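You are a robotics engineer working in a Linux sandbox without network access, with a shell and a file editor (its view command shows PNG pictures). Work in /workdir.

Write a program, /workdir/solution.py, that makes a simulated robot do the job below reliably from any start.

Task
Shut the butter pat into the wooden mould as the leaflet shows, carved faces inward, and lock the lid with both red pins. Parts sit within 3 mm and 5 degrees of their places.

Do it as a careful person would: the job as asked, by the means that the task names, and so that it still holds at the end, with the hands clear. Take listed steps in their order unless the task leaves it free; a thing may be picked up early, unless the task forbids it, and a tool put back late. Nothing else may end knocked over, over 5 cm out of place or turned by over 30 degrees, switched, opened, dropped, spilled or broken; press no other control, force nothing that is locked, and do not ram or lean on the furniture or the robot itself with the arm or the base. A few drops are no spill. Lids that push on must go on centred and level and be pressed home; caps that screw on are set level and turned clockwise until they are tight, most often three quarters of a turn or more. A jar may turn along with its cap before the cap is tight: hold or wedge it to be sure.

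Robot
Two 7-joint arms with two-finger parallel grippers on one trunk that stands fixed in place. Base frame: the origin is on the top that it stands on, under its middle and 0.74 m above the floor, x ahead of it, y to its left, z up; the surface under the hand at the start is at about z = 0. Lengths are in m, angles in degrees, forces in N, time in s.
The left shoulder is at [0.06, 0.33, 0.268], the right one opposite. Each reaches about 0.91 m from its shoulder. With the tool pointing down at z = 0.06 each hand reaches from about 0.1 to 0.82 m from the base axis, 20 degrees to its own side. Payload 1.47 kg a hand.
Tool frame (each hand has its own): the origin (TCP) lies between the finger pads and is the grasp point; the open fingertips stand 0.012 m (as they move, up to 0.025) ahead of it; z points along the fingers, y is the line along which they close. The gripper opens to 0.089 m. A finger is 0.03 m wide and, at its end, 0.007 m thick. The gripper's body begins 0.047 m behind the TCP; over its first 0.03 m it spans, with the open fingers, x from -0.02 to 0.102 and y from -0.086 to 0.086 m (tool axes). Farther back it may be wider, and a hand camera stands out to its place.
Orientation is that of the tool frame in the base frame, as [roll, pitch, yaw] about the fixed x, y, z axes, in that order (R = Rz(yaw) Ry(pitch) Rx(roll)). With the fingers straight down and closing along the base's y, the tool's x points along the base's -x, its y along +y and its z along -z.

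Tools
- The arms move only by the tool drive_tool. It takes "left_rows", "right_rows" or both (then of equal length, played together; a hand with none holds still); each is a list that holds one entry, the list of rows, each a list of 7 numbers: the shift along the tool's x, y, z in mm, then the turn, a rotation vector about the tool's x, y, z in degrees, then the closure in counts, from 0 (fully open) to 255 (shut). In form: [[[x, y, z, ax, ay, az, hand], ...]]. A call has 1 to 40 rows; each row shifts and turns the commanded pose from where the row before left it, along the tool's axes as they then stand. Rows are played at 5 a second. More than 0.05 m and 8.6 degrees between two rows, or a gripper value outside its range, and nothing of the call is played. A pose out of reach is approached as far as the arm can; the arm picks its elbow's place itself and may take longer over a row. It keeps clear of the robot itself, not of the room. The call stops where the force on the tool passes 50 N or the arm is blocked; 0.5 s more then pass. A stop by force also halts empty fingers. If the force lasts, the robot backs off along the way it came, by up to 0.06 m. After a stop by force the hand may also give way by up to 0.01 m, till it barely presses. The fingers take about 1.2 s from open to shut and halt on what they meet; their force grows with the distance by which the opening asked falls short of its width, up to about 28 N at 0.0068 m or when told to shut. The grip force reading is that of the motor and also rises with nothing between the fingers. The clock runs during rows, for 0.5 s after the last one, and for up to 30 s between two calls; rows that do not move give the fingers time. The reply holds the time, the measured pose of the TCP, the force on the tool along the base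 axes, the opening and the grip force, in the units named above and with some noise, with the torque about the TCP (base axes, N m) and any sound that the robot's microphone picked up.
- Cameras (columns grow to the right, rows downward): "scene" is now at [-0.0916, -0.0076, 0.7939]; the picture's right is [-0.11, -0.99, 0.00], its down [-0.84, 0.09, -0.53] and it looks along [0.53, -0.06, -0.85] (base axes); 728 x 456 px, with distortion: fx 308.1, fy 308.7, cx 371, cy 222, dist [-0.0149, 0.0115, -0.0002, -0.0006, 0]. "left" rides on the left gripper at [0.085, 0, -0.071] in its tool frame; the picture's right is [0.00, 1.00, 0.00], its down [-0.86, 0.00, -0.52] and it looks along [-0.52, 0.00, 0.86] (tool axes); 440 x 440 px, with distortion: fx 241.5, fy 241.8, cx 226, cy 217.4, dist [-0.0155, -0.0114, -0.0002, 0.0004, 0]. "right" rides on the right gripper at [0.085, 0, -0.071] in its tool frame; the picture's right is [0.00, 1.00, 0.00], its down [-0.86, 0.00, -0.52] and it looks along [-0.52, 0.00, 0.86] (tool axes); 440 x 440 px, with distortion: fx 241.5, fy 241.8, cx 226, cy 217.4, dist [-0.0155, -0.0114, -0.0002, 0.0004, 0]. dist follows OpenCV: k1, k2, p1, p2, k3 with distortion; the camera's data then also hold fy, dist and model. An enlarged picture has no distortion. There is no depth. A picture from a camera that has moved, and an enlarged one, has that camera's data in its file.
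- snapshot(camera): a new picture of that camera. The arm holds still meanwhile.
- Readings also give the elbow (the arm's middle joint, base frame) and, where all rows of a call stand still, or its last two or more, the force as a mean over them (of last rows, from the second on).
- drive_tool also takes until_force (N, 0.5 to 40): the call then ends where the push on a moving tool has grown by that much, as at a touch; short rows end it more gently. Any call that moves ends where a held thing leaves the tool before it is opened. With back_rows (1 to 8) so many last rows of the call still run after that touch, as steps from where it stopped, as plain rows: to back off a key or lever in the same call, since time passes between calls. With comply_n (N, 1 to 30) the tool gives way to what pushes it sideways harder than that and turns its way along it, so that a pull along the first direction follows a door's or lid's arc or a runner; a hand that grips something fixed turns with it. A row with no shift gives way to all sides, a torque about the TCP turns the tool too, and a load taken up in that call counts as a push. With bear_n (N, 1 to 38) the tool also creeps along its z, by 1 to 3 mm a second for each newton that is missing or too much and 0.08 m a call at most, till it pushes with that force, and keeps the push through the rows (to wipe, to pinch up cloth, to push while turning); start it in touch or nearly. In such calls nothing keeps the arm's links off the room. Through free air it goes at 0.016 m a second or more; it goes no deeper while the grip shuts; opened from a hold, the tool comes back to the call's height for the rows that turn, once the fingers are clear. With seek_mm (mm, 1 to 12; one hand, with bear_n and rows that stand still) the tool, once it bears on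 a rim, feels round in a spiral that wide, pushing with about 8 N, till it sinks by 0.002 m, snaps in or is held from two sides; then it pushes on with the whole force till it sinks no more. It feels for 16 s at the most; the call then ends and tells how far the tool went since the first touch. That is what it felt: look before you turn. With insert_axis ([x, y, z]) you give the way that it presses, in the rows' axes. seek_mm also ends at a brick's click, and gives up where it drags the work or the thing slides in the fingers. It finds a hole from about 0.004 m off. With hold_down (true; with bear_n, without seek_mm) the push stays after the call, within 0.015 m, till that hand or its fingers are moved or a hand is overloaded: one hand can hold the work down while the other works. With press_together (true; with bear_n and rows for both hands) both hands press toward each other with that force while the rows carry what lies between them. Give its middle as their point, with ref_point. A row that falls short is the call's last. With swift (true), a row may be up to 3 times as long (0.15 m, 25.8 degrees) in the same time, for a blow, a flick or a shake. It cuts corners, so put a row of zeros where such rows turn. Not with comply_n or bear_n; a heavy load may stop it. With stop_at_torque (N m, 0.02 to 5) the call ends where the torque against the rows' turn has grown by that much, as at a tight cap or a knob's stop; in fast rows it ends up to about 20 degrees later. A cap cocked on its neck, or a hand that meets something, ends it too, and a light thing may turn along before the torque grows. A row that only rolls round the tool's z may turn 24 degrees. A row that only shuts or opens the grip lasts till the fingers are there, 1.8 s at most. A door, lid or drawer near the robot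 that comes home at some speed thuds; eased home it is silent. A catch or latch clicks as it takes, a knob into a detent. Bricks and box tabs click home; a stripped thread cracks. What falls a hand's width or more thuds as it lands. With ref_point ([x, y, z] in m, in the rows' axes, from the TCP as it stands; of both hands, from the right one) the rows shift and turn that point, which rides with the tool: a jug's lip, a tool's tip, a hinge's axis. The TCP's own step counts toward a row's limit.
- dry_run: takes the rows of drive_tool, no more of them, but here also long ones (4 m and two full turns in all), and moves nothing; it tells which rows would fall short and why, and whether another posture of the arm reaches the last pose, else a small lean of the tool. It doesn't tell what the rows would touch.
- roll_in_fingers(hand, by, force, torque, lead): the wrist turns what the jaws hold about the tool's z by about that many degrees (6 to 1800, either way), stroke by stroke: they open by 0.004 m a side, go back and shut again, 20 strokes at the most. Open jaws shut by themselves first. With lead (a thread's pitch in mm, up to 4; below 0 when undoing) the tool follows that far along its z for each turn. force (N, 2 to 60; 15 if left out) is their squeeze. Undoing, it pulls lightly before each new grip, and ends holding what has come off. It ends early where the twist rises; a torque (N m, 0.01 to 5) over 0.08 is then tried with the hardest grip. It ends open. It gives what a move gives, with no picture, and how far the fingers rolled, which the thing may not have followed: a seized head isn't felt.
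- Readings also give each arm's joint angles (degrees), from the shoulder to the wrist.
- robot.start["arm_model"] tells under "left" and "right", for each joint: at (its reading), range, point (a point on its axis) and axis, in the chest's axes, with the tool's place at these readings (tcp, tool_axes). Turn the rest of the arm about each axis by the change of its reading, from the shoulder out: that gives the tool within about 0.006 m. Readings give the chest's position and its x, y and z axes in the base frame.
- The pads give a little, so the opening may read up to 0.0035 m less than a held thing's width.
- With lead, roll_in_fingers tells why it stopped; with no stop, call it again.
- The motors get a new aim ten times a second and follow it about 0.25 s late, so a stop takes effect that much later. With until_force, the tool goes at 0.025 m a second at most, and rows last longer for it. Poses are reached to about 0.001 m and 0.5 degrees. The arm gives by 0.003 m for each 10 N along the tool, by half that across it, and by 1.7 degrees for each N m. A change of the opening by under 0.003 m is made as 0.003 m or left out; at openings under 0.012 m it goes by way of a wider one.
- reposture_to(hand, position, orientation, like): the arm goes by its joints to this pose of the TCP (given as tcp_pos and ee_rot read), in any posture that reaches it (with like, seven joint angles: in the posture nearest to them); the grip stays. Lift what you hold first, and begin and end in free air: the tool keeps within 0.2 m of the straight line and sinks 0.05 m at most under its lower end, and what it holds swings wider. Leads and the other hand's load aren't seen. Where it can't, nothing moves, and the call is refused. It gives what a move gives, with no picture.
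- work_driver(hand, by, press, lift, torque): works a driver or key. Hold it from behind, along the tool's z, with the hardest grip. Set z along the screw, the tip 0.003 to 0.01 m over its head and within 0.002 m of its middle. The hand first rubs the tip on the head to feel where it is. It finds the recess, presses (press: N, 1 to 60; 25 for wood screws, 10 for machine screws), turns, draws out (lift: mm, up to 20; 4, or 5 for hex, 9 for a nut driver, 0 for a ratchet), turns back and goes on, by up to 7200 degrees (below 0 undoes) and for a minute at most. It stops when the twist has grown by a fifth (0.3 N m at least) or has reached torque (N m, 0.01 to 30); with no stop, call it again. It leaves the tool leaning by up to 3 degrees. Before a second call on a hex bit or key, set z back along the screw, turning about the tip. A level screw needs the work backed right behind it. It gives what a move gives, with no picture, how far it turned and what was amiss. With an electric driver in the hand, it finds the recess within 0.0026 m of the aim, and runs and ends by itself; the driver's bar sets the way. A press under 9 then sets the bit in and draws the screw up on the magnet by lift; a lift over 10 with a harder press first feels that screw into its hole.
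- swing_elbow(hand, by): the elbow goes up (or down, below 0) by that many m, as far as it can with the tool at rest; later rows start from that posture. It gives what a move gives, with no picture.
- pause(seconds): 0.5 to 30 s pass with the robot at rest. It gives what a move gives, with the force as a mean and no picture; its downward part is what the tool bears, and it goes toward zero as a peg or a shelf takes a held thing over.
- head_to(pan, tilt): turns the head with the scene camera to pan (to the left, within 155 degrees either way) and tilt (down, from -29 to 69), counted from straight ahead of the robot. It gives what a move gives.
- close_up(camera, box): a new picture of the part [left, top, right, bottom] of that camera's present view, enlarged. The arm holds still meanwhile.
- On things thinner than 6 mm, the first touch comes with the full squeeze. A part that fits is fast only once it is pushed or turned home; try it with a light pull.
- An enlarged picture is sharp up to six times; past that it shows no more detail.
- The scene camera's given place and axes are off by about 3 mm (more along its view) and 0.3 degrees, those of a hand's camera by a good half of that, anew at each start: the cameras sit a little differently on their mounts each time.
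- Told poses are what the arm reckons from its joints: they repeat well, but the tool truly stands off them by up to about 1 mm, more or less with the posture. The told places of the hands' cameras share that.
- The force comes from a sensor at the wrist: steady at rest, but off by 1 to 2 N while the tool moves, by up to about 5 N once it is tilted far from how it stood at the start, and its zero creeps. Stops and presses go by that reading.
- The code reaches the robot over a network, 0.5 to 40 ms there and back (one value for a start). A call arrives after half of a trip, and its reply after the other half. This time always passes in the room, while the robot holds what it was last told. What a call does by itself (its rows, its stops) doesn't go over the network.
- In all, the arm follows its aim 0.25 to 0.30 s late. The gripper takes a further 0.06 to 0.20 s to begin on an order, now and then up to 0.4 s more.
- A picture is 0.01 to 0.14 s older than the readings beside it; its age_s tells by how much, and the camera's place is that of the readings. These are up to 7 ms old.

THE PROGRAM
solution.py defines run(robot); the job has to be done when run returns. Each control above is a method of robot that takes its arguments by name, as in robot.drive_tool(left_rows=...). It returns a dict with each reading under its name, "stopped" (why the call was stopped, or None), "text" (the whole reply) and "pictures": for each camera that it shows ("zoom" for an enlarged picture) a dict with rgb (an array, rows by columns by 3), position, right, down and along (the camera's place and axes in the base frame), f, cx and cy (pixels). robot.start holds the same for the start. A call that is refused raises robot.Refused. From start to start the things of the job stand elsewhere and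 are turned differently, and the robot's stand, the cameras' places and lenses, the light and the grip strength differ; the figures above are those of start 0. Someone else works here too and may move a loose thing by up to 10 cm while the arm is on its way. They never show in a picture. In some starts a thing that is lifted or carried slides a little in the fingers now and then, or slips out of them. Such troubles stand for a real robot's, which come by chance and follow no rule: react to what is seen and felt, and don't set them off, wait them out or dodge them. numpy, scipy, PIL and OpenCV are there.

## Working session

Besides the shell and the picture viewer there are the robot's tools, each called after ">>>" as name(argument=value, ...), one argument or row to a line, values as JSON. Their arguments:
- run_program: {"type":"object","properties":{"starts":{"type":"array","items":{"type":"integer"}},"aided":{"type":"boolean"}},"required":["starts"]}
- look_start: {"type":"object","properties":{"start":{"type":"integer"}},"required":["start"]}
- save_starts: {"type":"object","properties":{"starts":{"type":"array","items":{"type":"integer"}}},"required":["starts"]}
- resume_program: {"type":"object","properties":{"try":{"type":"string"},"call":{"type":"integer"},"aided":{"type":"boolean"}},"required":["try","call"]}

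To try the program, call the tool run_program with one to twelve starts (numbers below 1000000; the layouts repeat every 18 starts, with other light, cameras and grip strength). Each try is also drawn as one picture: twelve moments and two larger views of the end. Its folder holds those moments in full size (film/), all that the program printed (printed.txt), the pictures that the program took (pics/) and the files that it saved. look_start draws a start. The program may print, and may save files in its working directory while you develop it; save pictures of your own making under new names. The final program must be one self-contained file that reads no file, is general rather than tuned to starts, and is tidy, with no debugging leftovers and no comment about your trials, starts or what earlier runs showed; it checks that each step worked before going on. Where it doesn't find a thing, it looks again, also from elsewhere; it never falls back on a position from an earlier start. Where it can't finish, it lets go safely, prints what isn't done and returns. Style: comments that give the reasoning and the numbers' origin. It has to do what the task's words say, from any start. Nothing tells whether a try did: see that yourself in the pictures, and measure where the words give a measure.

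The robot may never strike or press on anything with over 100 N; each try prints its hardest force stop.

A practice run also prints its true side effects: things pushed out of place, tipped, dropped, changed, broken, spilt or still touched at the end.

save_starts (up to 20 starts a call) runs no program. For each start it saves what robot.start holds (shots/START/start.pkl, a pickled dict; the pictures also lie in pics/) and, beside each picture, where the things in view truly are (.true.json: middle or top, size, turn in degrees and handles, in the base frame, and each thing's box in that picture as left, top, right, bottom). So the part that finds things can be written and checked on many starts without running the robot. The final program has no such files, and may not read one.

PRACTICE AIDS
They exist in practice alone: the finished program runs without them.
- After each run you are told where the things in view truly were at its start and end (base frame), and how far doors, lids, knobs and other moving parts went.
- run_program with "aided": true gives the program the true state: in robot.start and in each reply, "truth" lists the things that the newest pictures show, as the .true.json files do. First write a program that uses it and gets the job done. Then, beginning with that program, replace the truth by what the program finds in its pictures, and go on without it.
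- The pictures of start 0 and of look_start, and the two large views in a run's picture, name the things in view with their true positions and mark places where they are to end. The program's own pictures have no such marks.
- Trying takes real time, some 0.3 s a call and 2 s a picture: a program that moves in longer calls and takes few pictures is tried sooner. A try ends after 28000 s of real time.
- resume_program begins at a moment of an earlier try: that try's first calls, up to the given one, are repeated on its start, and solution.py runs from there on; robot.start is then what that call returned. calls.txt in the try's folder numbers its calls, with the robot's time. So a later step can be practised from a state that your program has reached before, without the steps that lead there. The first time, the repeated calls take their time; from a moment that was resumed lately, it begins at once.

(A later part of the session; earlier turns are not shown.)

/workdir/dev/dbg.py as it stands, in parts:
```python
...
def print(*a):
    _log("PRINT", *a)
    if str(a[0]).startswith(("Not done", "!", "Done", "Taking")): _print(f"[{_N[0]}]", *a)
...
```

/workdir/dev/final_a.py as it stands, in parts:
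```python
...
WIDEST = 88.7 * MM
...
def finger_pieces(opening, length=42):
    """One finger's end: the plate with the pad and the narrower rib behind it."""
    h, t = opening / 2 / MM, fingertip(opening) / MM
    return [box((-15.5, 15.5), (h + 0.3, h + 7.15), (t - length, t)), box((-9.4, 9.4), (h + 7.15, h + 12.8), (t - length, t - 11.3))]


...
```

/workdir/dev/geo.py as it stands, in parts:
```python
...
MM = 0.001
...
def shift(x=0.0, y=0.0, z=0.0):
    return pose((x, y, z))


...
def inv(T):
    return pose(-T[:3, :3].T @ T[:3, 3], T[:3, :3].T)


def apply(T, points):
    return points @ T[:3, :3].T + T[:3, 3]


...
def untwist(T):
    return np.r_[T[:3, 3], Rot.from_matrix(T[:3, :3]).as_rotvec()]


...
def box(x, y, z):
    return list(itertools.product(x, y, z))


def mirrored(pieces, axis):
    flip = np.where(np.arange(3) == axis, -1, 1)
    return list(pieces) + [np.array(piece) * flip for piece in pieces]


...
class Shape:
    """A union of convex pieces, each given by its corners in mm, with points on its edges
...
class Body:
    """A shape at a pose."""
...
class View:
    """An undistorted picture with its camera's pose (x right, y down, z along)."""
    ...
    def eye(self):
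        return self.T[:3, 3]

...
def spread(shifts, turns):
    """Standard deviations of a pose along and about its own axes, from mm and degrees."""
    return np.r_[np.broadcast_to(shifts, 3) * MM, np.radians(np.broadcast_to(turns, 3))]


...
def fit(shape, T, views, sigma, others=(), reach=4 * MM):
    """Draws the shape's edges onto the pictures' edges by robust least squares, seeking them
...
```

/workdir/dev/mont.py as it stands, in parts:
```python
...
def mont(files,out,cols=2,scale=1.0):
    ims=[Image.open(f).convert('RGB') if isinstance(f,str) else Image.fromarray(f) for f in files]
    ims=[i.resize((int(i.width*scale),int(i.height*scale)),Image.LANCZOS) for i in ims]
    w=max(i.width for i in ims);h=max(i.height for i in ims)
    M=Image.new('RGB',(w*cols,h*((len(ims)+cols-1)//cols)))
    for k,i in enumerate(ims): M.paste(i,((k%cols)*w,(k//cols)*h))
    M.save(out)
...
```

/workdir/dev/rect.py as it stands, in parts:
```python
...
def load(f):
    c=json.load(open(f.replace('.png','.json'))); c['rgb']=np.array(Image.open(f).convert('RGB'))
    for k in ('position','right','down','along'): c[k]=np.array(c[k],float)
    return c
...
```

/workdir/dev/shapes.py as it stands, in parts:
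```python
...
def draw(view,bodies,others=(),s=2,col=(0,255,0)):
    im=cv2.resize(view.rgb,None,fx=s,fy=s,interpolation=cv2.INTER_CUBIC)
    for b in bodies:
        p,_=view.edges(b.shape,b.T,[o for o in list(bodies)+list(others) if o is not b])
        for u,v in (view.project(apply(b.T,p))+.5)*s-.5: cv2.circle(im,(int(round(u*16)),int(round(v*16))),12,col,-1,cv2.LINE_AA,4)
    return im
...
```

View /workdir/pics/a.png

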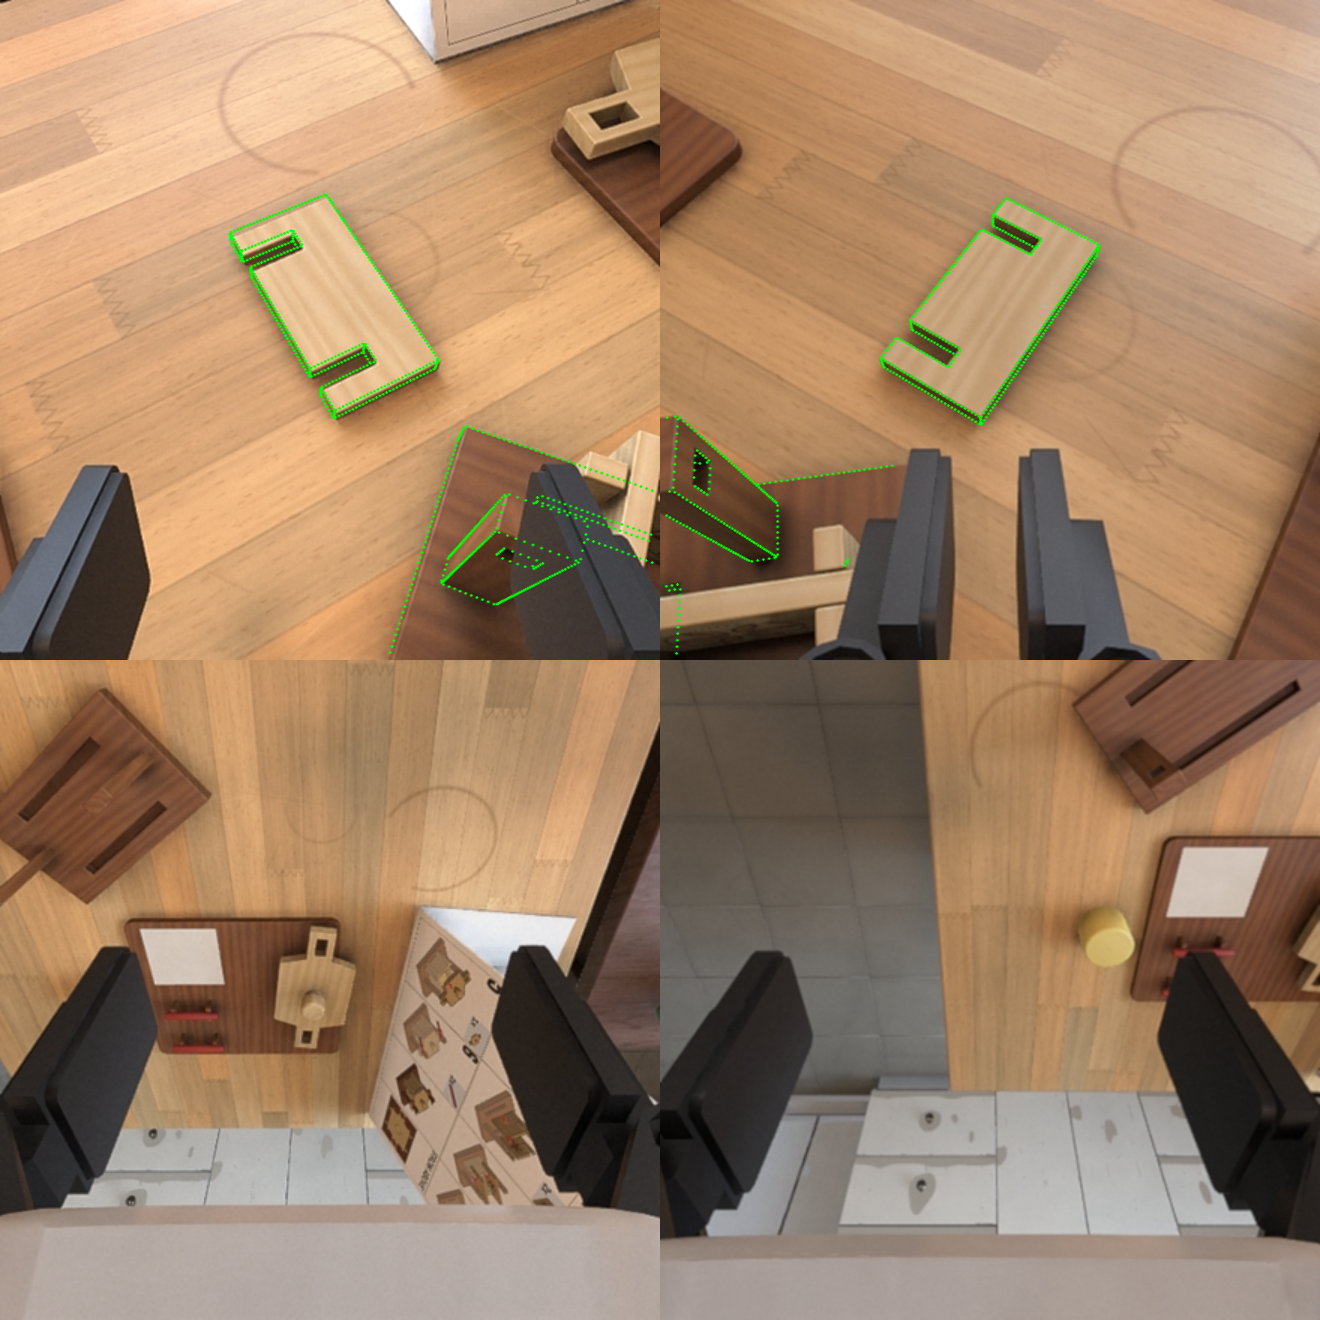

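```bash
cd /workdir/dev; cat > q7.py <<'E'
from ev import *
def cal(d,name,reach=4*MM,sig=spread((1.2,1.2,2.5),.15)):
    f=d+('/pics/002_zoom.png' if name=='left' else '/pics/005_zoom.png')
    pic=json.load(open(f[:-3]+'json'));pic['rgb']=np.array(Image.open(f).convert('RGB'))
    s=json.load(open(d+f'/pics/000_{name}.json'))
    view=View(pic);lens=np.eye(4);lens[:3,3]=[.085,0,-.071];lens[:3,:3]=Rot.from_matrix(np.array([[0,1,0],[-.857,0,-.515],[-.515,0,.857]]).T).as_matrix()
    try: lens=pickle.load(open(d+'/log.pkl','rb'))['last']['arms'][name=='right']['lens']
    except Exception: pass
    ends=np.array(mirrored(finger_pieces(WIDEST,28),1))*MM
    fingers=Shape(apply(inv(lens),ends)/MM,1);fingers.sharp[:]=False
    return fingers,view,sig
if __name__=='__main__':
  for d in sorted(glob.glob('/workdir/runs/02[0-35]_*')):
    line=d[-12:]
    for name in('left','right'):
        try: fingers,view,sig=cal(d,name)
        except FileNotFoundError: line+=' none';continue
        f=fit(fingers,view.T,[view],sig);line+=f'  m{f.match:.2f} {untwist(inv(f.T)@view.T)[:3]*1e3}'.ljust(32)
    print(line)
E
python3 q7.py
```

```text
/020_start75  m0.66 [ 0.5  -0.25 -2.84]       m0.69 [ 0.08 -1.1  -0.6 ]     
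/020_start76  m0.66 [-1.14 -1.55 -0.44]       m0.60 [-0.63  0.12  0.97]     
/020_start77  m0.62 [ 0.38 -0.03  1.02]       m0.64 [-0.62 -1.48 -0.63]     
/020_start79  m0.36 [-0.91 -1.03 -2.03]      none
/021_start80  m0.63 [-0.8  -0.78  0.92]       m0.57 [-0.45  0.11  0.13]     
/021_start81  m0.59 [0.7  1.55 1.76]          m0.63 [-0.53  1.24 -1.85]     
/021_start82  m0.59 [-1.02 -1.15 -3.58]       m0.64 [ 0.09  1.8  -0.42]     
/021_start83  m0.70 [ 1.02  0.2  -3.79]       m0.63 [1.4  0.55 0.69]        
/021_start84  m0.66 [ 1.14  1.37 -1.88]       m0.53 [-0.43  0.01  2.02]     
/021_start85  m0.63 [-0.25 -0.74  0.92]       m0.65 [-0.56 -0.8  -0.76]     
/021_start86  m0.68 [-1.22  1.12 -0.59]       m0.68 [-0.88 -0.24  3.92]     
/021_start87  m0.67 [ 0.25 -1.15 -1.84]       m0.66 [-0.92  0.31 -1.85]     
/021_start88  m0.61 [2.3  0.04 0.24]          m0.56 [ 0.94 -0.97 -1.01]     
/021_start89  m0.69 [-1.11  0.11 -1.8 ]       m0.69 [0.7  1.72 1.43]        
/021_start90  m0.48 [-0.26  1.4   2.38]       m0.61 [0.45 1.64 3.83]        
/021_start91  m0.61 [-0.88 -0.76  1.22]       m0.38 [-0.28 -1.2  -0.73]     
/022_start92  m0.66 [ 0.25 -0.89  1.15]       m0.64 [ 0.78 -1.29 -0.73]     
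/022_start93  m0.67 [-0.09  0.83  0.99]       m0.61 [ 1.28  0.31 -0.88]     
/022_start94  m0.65 [-0.02  1.17 -0.22]       m0.66 [-0.77  0.68  0.87]     
/022_start95  m0.64 [ 0.28 -1.33  1.49]       m0.61 [-0.06  0.35  2.79]     
/022_start96  m0.62 [ 1.73 -0.09 -0.5 ]       m0.68 [-0.03 -0.38 -0.65]     
/022_start97  m0.53 [ 0.62 -0.65  0.55]       m0.69 [ 2.7   0.77 -1.25]     
023_start100  m0.67 [0.23 0.64 1.45]          m0.64 [ 0.78  0.3  -2.25]     
023_start101  m0.68 [-1.66 -0.81  1.49]       m0.64 [-0.01 -0.79  0.86]     
023_start102  m0.63 [-1.08 -0.59  3.04]       m0.68 [ 1.2  -1.04 -2.52]     
023_start103  m0.68 [ 0.37 -0.28  0.04]       m0.65 [-0.83  0.37 -2.23]     
/023_start98  m0.69 [-0.91  1.84 -1.04]       m0.65 [-0.76  0.68  1.06]     
/023_start99  m0.60 [ 2.17  0.52 -0.23]       m0.67 [ 0.36 -0.26  0.16]     
025_start112  m0.62 [1.47 2.07 0.51]          m0.38 [0.86 1.7  1.89]        
025_start114  m0.62 [ 0.36 -0.23  4.06]       m0.65 [-1.39 -0.74  1.2 ]     
025_start121  m0.67 [-0.05  1.35  3.9 ]       m0.33 [ 0.39 -0.34 -1.39]     
```

```bash
cd /workdir/dev; cat > q8.py <<'E'
from q7 import *
ims=[]
for d,name in (('025_start112','right'),('025_start121','right'),('021_start91','right'),('021_start90','left')):
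    fingers,view,sig=cal('/workdir/runs/'+d,name);f=fit(fingers,view.T,[view],sig)
    best=max((fit(fingers,view.T@shift(x*MM,y*MM,0),[view],sig*[2,2,2,1,1,1],r*MM) for x in(-2,0,2) for y in (-2,0,2) for r in (1.5,4)),key=lambda f:f.match)
    print(d,f.match,best.match,untwist(inv(f.T)@view.T)[:3]*1e3,untwist(inv(best.T)@view.T)[:3]*1e3)
    im=draw(view,[Body(fingers,f.T)],[],2.2);ims.append((255*(im[350:900]/255.)**.6).astype(np.uint8))
mont(ims,'/workdir/pics/a.png',2,1)
E
python3 q8.py
```

```text
Traceback (most recent call last):
  File "/workdir/dev/q8.py", line 5, in <module>
    best=max((fit(fingers,view.T@shift(x*MM,y*MM,0),[view],sig*[2,2,2,1,1,1],r*MM) for x in(-2,0,2) for y in (-2,0,2) for r in (1.5,4)),key=lambda f:f.match)
  File "/workdir/dev/q8.py", line 5, in <genexpr>
    best=max((fit(fingers,view.T@shift(x*MM,y*MM,0),[view],sig*[2,2,2,1,1,1],r*MM) for x in(-2,0,2) for y in (-2,0,2) for r in (1.5,4)),key=lambda f:f.match)
              ~~~^^^^^^^^^^^^^^^^^^^^^^^^^^^^^^^^^^^^^^^^^^^^^^^^^^^^^^^^^^^^^^^^^
  File "/workdir/dev/geo.py", line 299, in fit
    points, along = view.edges(shape, T, others)
                    ~~~~~~~~~~^^^^^^^^^^^^^^^^^^
  File "/workdir/dev/geo.py", line 247, in edges
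    shown = self.shows(apply(T, points), others)
  File "/workdir/dev/geo.py", line 240, in shows
    for body in bodies:
                ^^^^^^
TypeError: 'float' object is not iterable
```

View /workdir/pics/a.png

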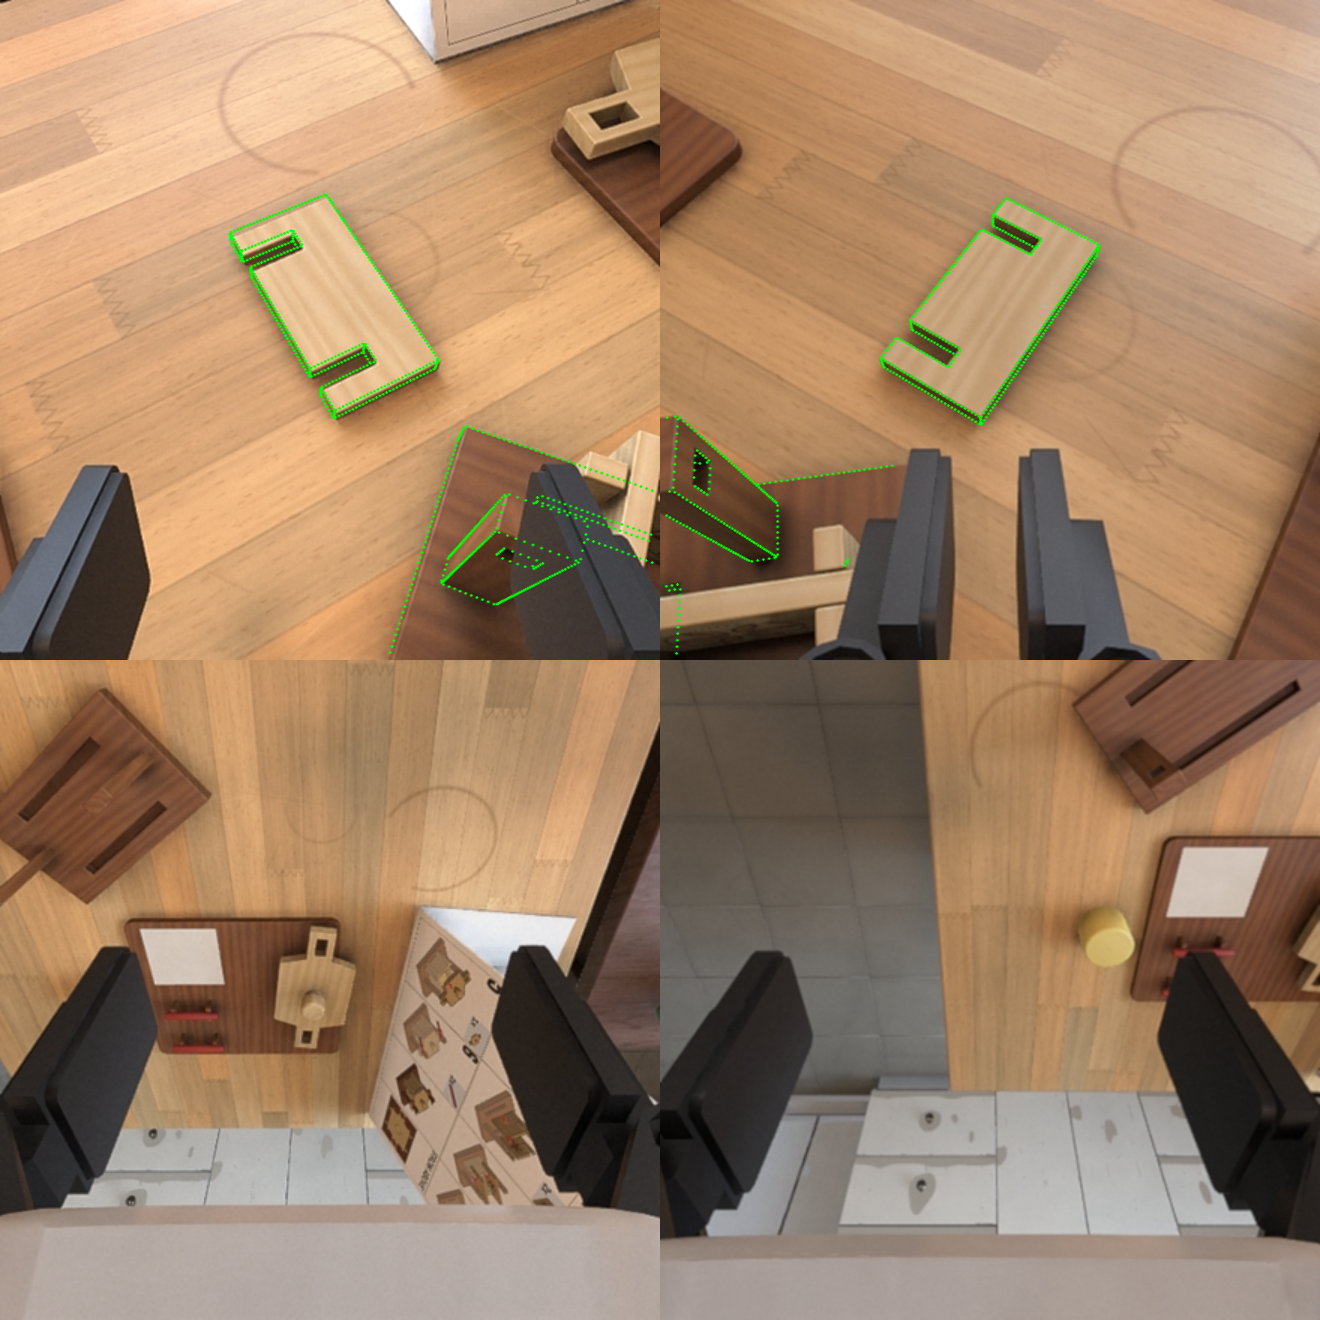

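```bash
cd /workdir/dev; sed -i 's/,r\*MM) for/,(),r*MM) for/' q8.py; python3 q8.py && echo ok
```

```text
025_start112 0.3800289293941062 0.6269967255525197 [0.86 1.7  1.89] [1.76 2.38 3.96]
025_start121 0.32951865030367905 0.6313485808749285 [ 0.39 -0.34 -1.39] [-1.96  1.9   1.52]
021_start91 0.38294833828181557 0.6537211964246558 [-0.28 -1.2  -0.73] [2.11 0.57 2.86]
021_start90 0.48061468620521086 0.6339587828182601 [-0.26  1.4   2.38] [0.08 0.79 3.85]
ok
```

```bash
cd /workdir/dev; cat > q8.py <<'E'
from q7 import *
for d in sorted(glob.glob('/workdir/runs/02[0-5]_*')):
    line=d[-12:]
    for name in('left','right'):
        try: fingers,view,sig=cal(d,name)
        except FileNotFoundError: line+=' none';continue
        f=fit(fingers,view.T,[view],sig);t0=time.time()
        fs=[fit(fingers,view.T@shift(*o),[view],sig,reach=2*MM) for o in np.array(box((-2.5,0,2.5),(-2.5,0,2.5),(-3,3)))*MM]
        b=max(fs,key=lambda f:f.match)
        line+=f' | m{f.match:.2f} m{b.match:.2f} n{sum(x.match>b.match-.05 for x in fs)} {untwist(inv(b.T)@view.T)[:3]*1e3} d{untwist(inv(b.T)@f.T)[:3]*1e3}'.ljust(64)
    print(line)
print(time.time()-t0)
E
python3 q8.py
```

```text
/020_start75 | m0.66 m0.67 n2 [ 0.5  -0.38 -2.8 ] d[ 0.   -0.13  0.04]       | m0.69 m0.68 n2 [ 0.1  -1.07 -0.61] d[ 0.01  0.02 -0.01]      
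/020_start76 | m0.66 m0.64 n1 [-1.32 -1.65 -0.41] d[-0.18 -0.1   0.03]       | m0.60 m0.69 n1 [-0.66  0.77  0.04] d[-0.03  0.65 -0.93]      
/020_start77 | m0.62 m0.63 n1 [0.37 0.09 0.98] d[-0.    0.12 -0.04]          | m0.64 m0.64 n1 [-0.61 -1.6  -0.61] d[ 0.01 -0.12  0.02]      
/020_start79 | m0.36 m0.61 n1 [-3.21  2.15 -0.91] d[-2.31  3.18  1.12]       none
/021_start80 | m0.63 m0.66 n2 [-0.92 -0.29  0.38] d[-0.11  0.49 -0.54]       | m0.57 m0.64 n5 [-0.46  0.61 -0.69] d[-0.01  0.5  -0.82]      
/021_start81 | m0.59 m0.59 n1 [0.71 1.68 1.73] d[ 0.01  0.13 -0.03]          | m0.63 m0.63 n3 [-0.53  1.27 -1.87] d[-0.    0.03 -0.03]      
/021_start82 | m0.59 m0.71 n3 [-0.98 -0.46 -4.76] d[ 0.03  0.69 -1.17]       | m0.64 m0.64 n2 [ 0.06  2.   -0.71] d[-0.03  0.2  -0.3 ]      
/021_start83 | m0.70 m0.72 n5 [ 1.01 -0.07 -3.47] d[-0.02 -0.27  0.31]       | m0.63 m0.64 n1 [1.58 0.71 0.66] d[ 0.18  0.16 -0.04]         
/021_start84 | m0.66 m0.66 n4 [ 1.13  1.61 -2.22] d[-0.01  0.24 -0.34]       | m0.53 m0.52 n4 [-0.44 -0.66  3.2 ] d[-0.02 -0.67  1.19]      
/021_start85 | m0.63 m0.59 n3 [-0.29 -1.53  2.16] d[-0.03 -0.79  1.24]       | m0.65 m0.65 n3 [-0.49 -0.34 -1.49] d[ 0.07  0.46 -0.73]      
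/021_start86 | m0.68 m0.68 n1 [-1.23  1.78 -1.58] d[-0.    0.66 -0.99]       | m0.68 m0.68 n4 [-0.88 -0.25  3.93] d[ 0.   -0.01  0.01]      
/021_start87 | m0.67 m0.62 n3 [ 0.25 -1.31 -1.78] d[-0.   -0.16  0.07]       | m0.66 m0.67 n3 [-0.91  0.49 -2.15] d[ 0.01  0.19 -0.31]      
/021_start88 | m0.61 m0.59 n2 [2.48 0.07 0.25] d[ 0.18  0.03 -0.  ]          | m0.56 m0.53 n4 [ 0.93 -1.09 -0.98] d[-0.   -0.12  0.03]      
/021_start89 | m0.69 m0.68 n3 [-1.29  0.14 -1.83] d[-0.17  0.03 -0.03]       | m0.69 m0.70 n2 [0.69 1.82 1.4 ] d[-0.01  0.11 -0.03]         
/021_start90 | m0.48 m0.64 n2 [0.08 0.79 3.86] d[ 0.34 -0.61  1.48]          | m0.61 m0.61 n3 [0.46 1.64 3.83] d[ 0.01  0.   -0.  ]         
/021_start91 | m0.61 m0.61 n2 [-0.99 -1.5   2.35] d[-0.11 -0.74  1.13]       | m0.38 m0.65 n2 [2.15 0.57 2.86] d[2.43 1.77 3.58]            
/022_start92 | m0.66 m0.66 n2 [ 0.25 -0.91  1.16] d[ 0.   -0.03  0.01]       | m0.64 m0.62 n1 [ 0.93 -1.19 -0.83] d[ 0.15  0.1  -0.1 ]      
/022_start93 | m0.67 m0.68 n1 [-0.08  0.96  0.95] d[ 0.01  0.13 -0.04]       | m0.61 m0.61 n2 [ 1.46  0.32 -0.87] d[ 0.18  0.01 -0.  ]      
/022_start94 | m0.65 m0.65 n1 [-0.02  1.21 -0.27] d[-0.    0.05 -0.05]       | m0.66 m0.67 n1 [-0.77  0.81  0.84] d[ 0.    0.13 -0.03]      
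/022_start95 | m0.64 m0.65 n1 [ 0.28 -1.35  1.5 ] d[ 0.   -0.01  0.01]       | m0.61 m0.61 n2 [-0.05  0.51  2.76] d[ 0.01  0.16 -0.02]      
/022_start96 | m0.62 m0.62 n1 [ 1.95  0.09 -0.76] d[ 0.21  0.18 -0.27]       | m0.68 m0.68 n2 [-0.01 -0.51 -0.62] d[ 0.02 -0.13  0.04]      
/022_start97 | m0.53 m0.54 n2 [ 0.62 -0.1  -0.28] d[ 0.    0.55 -0.83]       | m0.69 m0.68 n1 [ 2.88  0.8  -1.25] d[0.18 0.02 0.  ]         
023_start100 | m0.67 m0.68 n1 [0.23 0.77 1.42] d[ 0.    0.14 -0.04]          | m0.64 m0.65 n4 [ 0.97  0.34 -2.28] d[ 0.19  0.03 -0.03]      
023_start101 | m0.68 m0.69 n3 [-1.67 -0.82  1.49] d[-0.   -0.01 -0.01]       | m0.64 m0.65 n2 [-0.01 -0.67  0.83] d[-0.01  0.12 -0.03]      
023_start102 | m0.63 m0.63 n4 [-1.08 -0.6   3.05] d[ 0.   -0.01  0.01]       | m0.68 m0.68 n4 [ 1.35 -0.91 -2.65] d[ 0.15  0.13 -0.12]      
023_start103 | m0.68 m0.68 n2 [ 0.36 -0.25  0.02] d[-0.01  0.03 -0.02]       | m0.65 m0.64 n3 [-1.02  0.41 -2.3 ] d[-0.19  0.03 -0.07]      
/023_start98 | m0.69 m0.67 n2 [-0.88  1.79 -1.06] d[ 0.02 -0.04 -0.02]       | m0.65 m0.66 n2 [-0.95  0.79  1.03] d[-0.2   0.12 -0.02]      
/023_start99 | m0.60 m0.61 n2 [ 2.36  0.54 -0.25] d[ 0.19  0.03 -0.02]       | m0.67 m0.66 n1 [ 0.35 -0.38  0.2 ] d[-0.01 -0.12  0.04]      
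024_start110 | m0.58 m0.59 n2 [ 2.16 -0.71  1.28] d[ 0.2  -0.22  0.36]       | m0.65 m0.64 n1 [ 1.99  0.06 -0.04] d[ 0.2   0.09 -0.15]      
024_start111 | m0.60 m0.64 n1 [ 0.    0.58 -0.03] d[ 0.01  0.15 -0.06]       | m0.68 m0.66 n1 [ 1.83 -1.    1.93] d[ 0.34 -0.38  0.85]      
024_start112 | m0.64 m0.65 n2 [0.99 1.75 0.77] d[ 0.2  -0.03  0.22]          | m0.64 m0.62 n2 [1.4  1.92 4.96] d[ 0.19  0.17 -0.05]         
024_start113 | m0.68 m0.68 n2 [-2.6   0.63 -0.2 ] d[-0.18  0.02 -0.01]       | m0.58 m0.60 n2 [-0.21 -1.21  1.82] d[-0.   -0.02  0.01]      
024_start114 | m0.61 m0.61 n2 [0.02 0.13 5.33] d[-0.   -0.18  0.05]          | m0.64 m0.66 n3 [-1.82 -0.44  2.81] d[ 0.   -0.03  0.02]      
024_start115 | m0.60 m0.60 n2 [ 1.23 -0.3   0.66] d[ 0.   -0.03  0.03]       | m0.69 m0.69 n3 [-0.38 -0.09 -2.75] d[-0.   -0.12  0.05]      
024_start116 | m0.68 m0.67 n4 [ 2.38 -0.26 -0.22] d[ 0.22  0.2  -0.01]       | m0.41 m0.64 n4 [-0.64  1.96  4.48] d[-0.79  0.51  2.11]      
024_start117 | m0.64 m0.64 n2 [ 2.2  -0.71 -1.34] d[ 0.18  0.03 -0.  ]       | m0.62 m0.62 n3 [ 0.63 -0.14  4.03] d[ 0.   -0.02  0.02]      
024_start118 | m0.56 m0.59 n4 [1.14 0.69 3.04] d[-0.08 -0.41  0.63]          | m0.62 m0.60 n1 [1.24 0.25 1.36] d[ 0.   -0.16  0.19]         
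024_start119 | m0.53 m0.65 n1 [ 3.16 -2.12  0.73] d[ 0.26 -0.69  1.24]       | m0.69 m0.70 n2 [-0.15 -0.63  1.9 ] d[-0.   -0.01  0.01]      
024_start120 | m0.61 m0.61 n1 [1.89 1.5  0.2 ] d[ 0.2   0.12 -0.02]          | m0.57 m0.58 n1 [ 0.55 -1.37  0.89] d[-0.01 -0.05  0.11]      
024_start121 | m0.66 m0.67 n1 [-0.56  0.73  4.48] d[ 0.   -0.07  0.05]       | m0.31 m0.67 n1 [-2.58  1.2   2.49] d[-2.44  2.03  3.12]      
025_start112 | m0.62 m0.63 n2 [ 1.62  2.53 -0.03] d[ 0.15  0.47 -0.55]       | m0.38 m0.64 n3 [1.82 2.24 4.  ] d[0.96 0.54 2.11]            
025_start114 | m0.62 m0.61 n2 [ 0.36 -0.25  4.08] d[-0.   -0.02  0.02]       | m0.65 m0.66 n4 [-1.37 -0.98  1.51] d[ 0.02 -0.24  0.31]      
025_start121 | m0.67 m0.68 n2 [-0.04  1.51  3.83] d[ 0.01  0.16 -0.08]       | m0.33 m0.65 n2 [-2.01  1.95  1.53] d[-2.39  2.28  2.92]      
0.28012704849243164
```

```bash
cd /workdir && ls dev && cat dev/b.sh && wc -l dev/*.py && cat dev/rig.py
```

```text
arm.py
b.sh
build.py
c1.py
c2.py
d2.py
data.py
dbg.py
dims.py
drop.py
e1.py
e2.py
e3.py
ev.py
f1.py
f2.py
f3.py
final_a.py
fing.py
geo.py
h1.py
h2.py
hold.py
job.py
job_v1.py
job_v2.py
k1.py
kin.py
lg.sh
mont.py
mot.py
p1.py
p2.py
p3.py
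p4.py
p5.py
p6.py
parts.py
q1.py
q2.py
q3.py
q4.py
q5.py
q6.py
q7.py
q8.py
rect.py
rig.py
rs.py
see.py
shapes.py
st.py
t1.py
t2.py
t3.py
table.py
tr.py
x1.py
x2.py
x3.py
#!/bin/bash
cd /workdir; python3 dev/build.py geo parts see table arm rig hold job $@; python3 -m py_compile solution.py && wc -l solution.py
   219 dev/arm.py
     7 dev/build.py
    27 dev/c1.py
    17 dev/c2.py
    13 dev/d2.py
    23 dev/data.py
    78 dev/dbg.py
    53 dev/dims.py
    29 dev/drop.py
    14 dev/e1.py
    22 dev/e2.py
    16 dev/e3.py
    48 dev/ev.py
    19 dev/f1.py
    10 dev/f2.py
    10 dev/f3.py
  2349 dev/final_a.py
    41 dev/fing.py
   318 dev/geo.py
     9 dev/h1.py
    16 dev/h2.py
   370 dev/hold.py
   617 dev/job.py
   242 dev/job_v1.py
   445 dev/job_v2.py
    17 dev/k1.py
    51 dev/kin.py
    11 dev/mont.py
    32 dev/mot.py
     8 dev/p1.py
    32 dev/p2.py
    28 dev/p3.py
    11 dev/p4.py
    16 dev/p5.py
    62 dev/p6.py
    61 dev/parts.py
    14 dev/q1.py
     8 dev/q2.py
    10 dev/q3.py
     4 dev/q4.py
    14 dev/q5.py
     9 dev/q6.py
    19 dev/q7.py
    12 dev/q8.py
    30 dev/rect.py
   295 dev/rig.py
    37 dev/rs.py
   153 dev/see.py
    38 dev/shapes.py
    24 dev/st.py
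    18 dev/t1.py
    21 dev/t2.py
    14 dev/t3.py
   318 dev/table.py
     7 dev/tr.py
    56 dev/x1.py
    27 dev/x2.py
    23 dev/x3.py
  6492 total
from arm import *
from see import *


class Trouble(Exception):
    """A step didn't work."""


class NoWay(Trouble):
    """No move was found that gets there."""


class Arm(Chain):
    """One arm: its latest readings and its moves."""

    def __init__(self, rig, name):
        super().__init__(name, rig.robot.start)
        self.rig, self.name = rig, name
        self.note(rig.robot.start)
        self.aim = self.T               # the commanded pose, from which rows are counted
        self.closure = 0
        self.jolted = False             # a call was stopped since the grip was last checked
        self.load = None                # what the hand holds: a Body in the tool frame
        self.lens = inv(self.T) @ View(rig.robot.start["pictures"][name]).T      # the camera's pose as told
        self.correction = np.eye(4)     # and how it truly sits
        self.calibrated = False
        self.parked = self.balls(PARKED, hand_balls(WIDEST))

    def note(self, reply):
        def read(key):
            return np.array(reply[f"{self.name}_{key}"], float)

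        self.T = pose(read("tcp_pos"), Rot.from_euler("xyz", read("ee_rot"), degrees=True).as_matrix())
        self.q = np.radians(read("joint angles"))
        self.opening, self.squeeze = float(read("opening")), float(read("finger_force"))

    @property
    def other(self):
        return next(arm for arm in self.rig.arms if arm is not self)

    def riders(self, opening=None, load=None):
        """Balls in the tool frame for the hand and for a load."""
        balls = hand_balls(self.opening if opening is None else opening)
        if load is not None:
            points = apply(load.T, load.shape.points[::len(load.shape.points) // 40])
            balls = np.r_[balls, np.c_[points, np.full(len(points), 8 * MM)]]
        return balls

    def standing(self):
        return self.balls(self.q, self.riders(load=self.load))

    # ----- straight moves

    def rows(self, poses):
        steps = [untwist(inv(A) @ B) for A, B in zip([self.aim] + poses, poses)]
        return [[*map(float, v[:3] / MM), *map(float, np.degrees(v[3:])), self.closure] for v in steps]

    def drive(self, poses, **options):
        """One row for each pose. Returns why the hand didn't get there, or None."""
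        for i in range(0, len(poses), 40):
            part = poses[i:i + 40]
            reply = self.rig.call("drive_tool", **{f"{self.name}_rows": [self.rows(part)]}, **options)
            distance, angle = apart(self.T, part[-1])
            stop = reply["stopped"] or ("it fell short" if distance > 4 * MM or angle > 2 else None)
            self.aim = self.T if stop else part[-1]
            if stop:
                return stop
        return None

    def feel(self, T, force):
        """Goes slowly to T; tells whether something stopped the hand on the way."""
        return self.drive(between(self.aim, T, 5 * MM, 3), until_force=force) is not None

    def move(self, *poses):
        """Straight moves through free air."""
        stop = self.drive([T for A, B in zip((self.aim,) + poses, poses) for T in between(A, B, 0.025, 7)])
        if stop:
            raise Trouble(f"the {self.name} hand was stopped: {stop}")

    def creep(self, T, force):
        """Like feel, but true to 0.3 mm or so. The joints lag by up to a millimetre, much the same all
        along a slow move, so each step is aimed off by what the readings showed after the last."""
        start, lag = self.aim, np.zeros(6)
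        way = unit(T[:3, 3] - start[:3, 3]) @ T[:3, :3]
        for goal in between(start, T, 2.5 * MM, 2):
            if self.drive([goal @ twist(-lag)], until_force=force):
                return True
            error = untwist(inv(goal) @ self.T)
            error[:3] -= way * (error[:3] @ way)
            lag += 0.7 * error
        return False

    def drag(self, offset):
        """Bears down on what is just under the fingertips, with less than half of what would dent the butter, and shifts it."""
        step = max(1 * MM, np.linalg.norm(offset) / 30)     # a call has 40 rows at most
        rows = self.rows([self.aim] * 10 + between(self.aim, shift(*offset) @ self.aim, step, 2))
        self.rig.call("drive_tool", **{f"{self.name}_rows": [rows]}, bear_n=3)
        self.aim = self.T

    def set_opening(self, opening):
        closure = int(round(255 * (1 - opening / WIDEST)))
        if closure != self.closure:
            self.closure = closure
            if self.drive([self.aim]):      # a grip that settles can pass for a loss, which ends the call early
                self.drive([self.aim])

    # ----- choosing postures

    def costs(self, q, riders, bodies, avoid=None):
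        """How bad each posture is; infinite if a link comes within 10 mm of anything. The other
        arm counts as parked, unless its balls are given."""
        balls = self.balls(q, riders)
        avoid = self.other.parked if avoid is None else avoid
        gap = np.minimum.reduce([self.self_gap(balls), ball_gaps(balls, avoid).min((1, 2)) - 0.005,
                                 self.rig.gap(balls[:, 10:len(LINK_BALLS)], bodies) - 0.005])
        return np.where(gap > 0.01, self.strain(q) + (np.maximum(0, 0.04 - gap) / 0.02) ** 2, np.inf)

    def flow(self, q, poses, riders, bodies):
        """Where the straight ways through the poses take each of the postures q, and the worst cost on the way."""
        q, worst = np.array(q), np.zeros(len(q))
        for T in (T for A, B in zip(poses, poses[1:]) for T in between(A, B, 0.04, 12)):
            alive = np.isfinite(worst)
            if not alive.any():
                break
            q[alive], reached = self.follow(q[alive], T)
            worst[alive] = np.maximum(worst[alive], np.where(reached, self.costs(q[alive], riders, bodies), np.inf))
        return q, worst

    def postures(self, poses, riders, bodies, avoid=None):
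        """A dozen unlike postures at poses[0] from which the ways through the other poses are free, and their costs."""
        q = self.solve(poses[-1])
        if len(q) == 0:
            return q, np.zeros(0)
        q = q[np.argsort(self.strain(q))[:160]]
        costs, chosen = self.costs(q, riders, bodies, avoid), []
        for i in np.argsort(costs):
            if np.isfinite(costs[i]) and len(chosen) < 12 and all(abs(q[i] - q[j]).max() > 0.35 for j in chosen):
                chosen.append(i)
        q, worst = self.flow(q[chosen], poses[::-1], riders, bodies)
        worst = np.maximum(worst, costs[chosen])
        return q[np.isfinite(worst)], worst[np.isfinite(worst)]

    # ----- free moves by the joints

    def route(self, goal, bodies):
        """Postures to pass on the way to `goal`, found by growing random trees from both ends."""
        riders, other = self.riders(load=self.load), self.other.standing()

        def gap(q):
            balls = self.balls(q, riders)
            return np.minimum.reduce([self.self_gap(balls) + 0.005, ball_gaps(balls, other).min((1, 2)) - 0.01,
                                      self.rig.gap(balls[:, 10:], bodies), (balls[:, 10:, 2] - balls[:, 10:, 3]).min(1) - 0.05])

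        ends = np.array([self.q, goal])
        allowed = np.minimum(gap(ends) - 0.003, 0.025)
        lean = max(0.9 if self.load else 1.7, *(np.arccos(-self.frames(ends)[0][:, 6, 2, 2]) + 0.15))

        def free(a, b):
            q = np.linspace(a, b, 2 + int(abs(b - a).max() / 0.035))
            # Ends that are closer to something than 25 mm may be left at that distance.
            needed = np.minimum(0.025, (allowed + 0.05 * abs(q[:, None] - ends).max(2)).min(1))
            return (-self.frames(q)[0][:, 6, 2, 2] > math.cos(lean)).all() and (gap(q) > needed).all()

        if free(*ends):
            return [goal]
        random = np.random.default_rng(0)
        trees = [[ends[0]], [ends[1]]], [[None], [None]]
        for attempt in range(1500):
            side = attempt % 2
            nodes, others = trees[0][side], trees[0][1 - side]
            wish = ends[0] + random.random() * (ends[1] - ends[0]) + random.normal(0, 0.25 + attempt / 1200, 7)
            wish = wish.clip(self.limits[:, 0] + 0.1, self.limits[:, 1] - 0.1)
            near = int(np.linalg.norm(np.array(nodes) - wish, axis=1).argmin())
            new = nodes[near] + (wish - nodes[near]) * min(1, 0.6 / abs(wish - nodes[near]).max())
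            if not free(nodes[near], new):
                continue
            nodes.append(new)
            trees[1][side].append(near)
            meet = int(np.linalg.norm(np.array(others) - new, axis=1).argmin())
            if free(new, others[meet]):
                halves = []
                for tree, i in ((0, meet if side else len(nodes) - 1), (1, len(nodes) - 1 if side else meet)):
                    halves.append([])
                    while i is not None:
                        halves[-1].append(trees[0][tree][i])
                        i = trees[1][tree][i]
                way, short = halves[0][::-1] + halves[1], []
                while len(way) > 1:
                    way = way[next(k for k in range(len(way) - 1, 0, -1) if k == 1 or free(way[0], way[k])):]
                    short.append(way[0])
                return short
        return None

    def legs(self, a, b):
        """Splits a joint move till each leg keeps to reposture_to's corridor with room to spare."""
        places = self.frames(np.linspace(a, b, 15))[1][:, 6]
        straight = np.linspace(places[0], places[-1], 15)
        if np.linalg.norm(places - straight, axis=1).max() < 0.14 and places[:, 2].min() > straight[:, 2].min() - 0.035:
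            return [b]
        return self.legs(a, (a + b) / 2) + self.legs((a + b) / 2, b)

    def reposture(self, q, splits=4):
        """One leg. Where the robot finds no way, it is given shorter ones; a very short one is as good as straight."""
        T = self.tool(q)
        try:
            reply = self.rig.call("reposture_to", hand=self.name, position=T[:3, 3].tolist(), like=np.degrees(q).tolist(),
                                  orientation=Rot.from_matrix(T[:3, :3]).as_euler("xyz", degrees=True).tolist())
        except Trouble:
            if abs(q - self.q).max() < 0.25:
                return self.move(T)
            if not splits:
                raise
            self.reposture((self.q + q) / 2, splits - 1)
            return self.reposture(q, splits - 1)
        if reply["stopped"]:
            raise Trouble(f"the {self.name} arm was stopped: {reply['stopped']}")
        self.aim = T

    def travel(self, goal, bodies):
        if abs(goal - self.q).max() < (0.3 if goal is PARKED else 0.02):       # there the robot picks an elbow 10 degrees off
            return
        route = self.route(goal, bodies)
        if route is None:
            raise NoWay(f"no free way for the {self.name} arm")
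        for q in [leg for a, b in zip([self.q] + route, route) for leg in self.legs(a, b)]:
            self.reposture(q)

    # ----- pictures

    def look(self, points=None):
        """A picture from the hand's camera, enlarged round the points if there are any."""
        if points is None:
            picture = self.rig.call("snapshot", camera=self.name)["pictures"][self.name]
        else:
            lens = self.rig.robot.start["pictures"][self.name]
            picture = self.rig.close_up(self.name, lens, self.T @ self.lens, points)
        hands = [Body(hand_shape(round(arm.opening / MM)), arm.T) for arm in self.rig.arms]
        return View(picture, self.correction, hands)

    def calibrate(self):
        """Finds how the camera sits on its mount from the outline of the wide open fingers."""
        self.set_opening(WIDEST)
        ends = np.array(mirrored(finger_pieces(WIDEST, 28), 1)) * MM
        view = self.look(apply(self.T, ends.reshape(-1, 3)))
        fingers = Shape(apply(inv(self.lens), ends) / MM, 1)
        fingers.sharp[:] = False        # black on black: only the outline shows
        view.blockers = []
        # The mounts are said to be off by about 1.5 mm, more along the view, and by 0.15 degrees.
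        found = fit(fingers, view.T, [view], spread((1.2, 1.2, 2.5), 0.15))
        if found.match > 0.45:
            self.correction, self.calibrated = inv(found.T) @ view.T, True


class Rig:
    """The robot with both arms."""

    def __init__(self, robot):
        self.robot = robot
        self.arms = [Arm(self, "left"), Arm(self, "right")]
        self.area = None                # the corners of the table's part that is known to be clear

    def call(self, control, **arguments):
        try:
            reply = getattr(self.robot, control)(**arguments)
        except self.robot.Refused as refusal:
            raise Trouble(f"{control} was refused: {refusal}") from None
        if "left_tcp_pos" in reply:
            for arm in self.arms:
                arm.note(reply)
                if reply["stopped"]:        # then the robot aims for where it stands
                    arm.aim, arm.jolted = arm.T, True
        return reply

    def gap(self, balls, bodies):
        """Room round the balls. Where the cameras haven't surveyed, things up to 0.3 m tall may stand."""
        outside = 1.0 if self.area is None else np.maximum(self.area[0] - balls[..., :2], balls[..., :2] - self.area[1]).max(-1)
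        return np.minimum(room_gap(balls, bodies), np.maximum(-outside, balls[..., 2] - 0.3 - balls[..., 3]).min(-1))

    def close_up(self, camera, lens, T, points):
        local = apply(inv(T), points)
        uv = [lens["cx"], lens["cy"]] + lens["f"] * local[:, :2] / np.maximum(local[:, 2:], 0.02)
        size = np.array(lens["rgb"].shape[1::-1])
        low, high = uv.min(0).clip(0, size), uv.max(0).clip(0, size)
        half = size / 2 * np.clip(((high - low + 12) / size).max(), 1 / 6, 1)     # no more detail past 6 times
        middle = ((low + high) / 2).clip(half, size - half)
        corners = [int(v) for v in np.r_[middle - half, middle + half]]
        return self.call("close_up", camera=camera, box=corners)["pictures"]["zoom"]

    def overview(self):
        """The scene camera's view of the whole table, from four pictures enlarged 2.5 times."""
        self.call("head_to", pan=0, tilt=60)
        wide = View(self.call("snapshot", camera="scene")["pictures"]["scene"])
        tiles = [View(self.call("close_up", camera="scene", box=[u, v, u + 291, v + 182])["pictures"]["zoom"])
                 for u in (95, 360) for v in (50, 185)]
        return mosaic(wide, tiles).cover(np.concatenate([arm.standing() for arm in self.arms] + [NECK[:5]]))
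```

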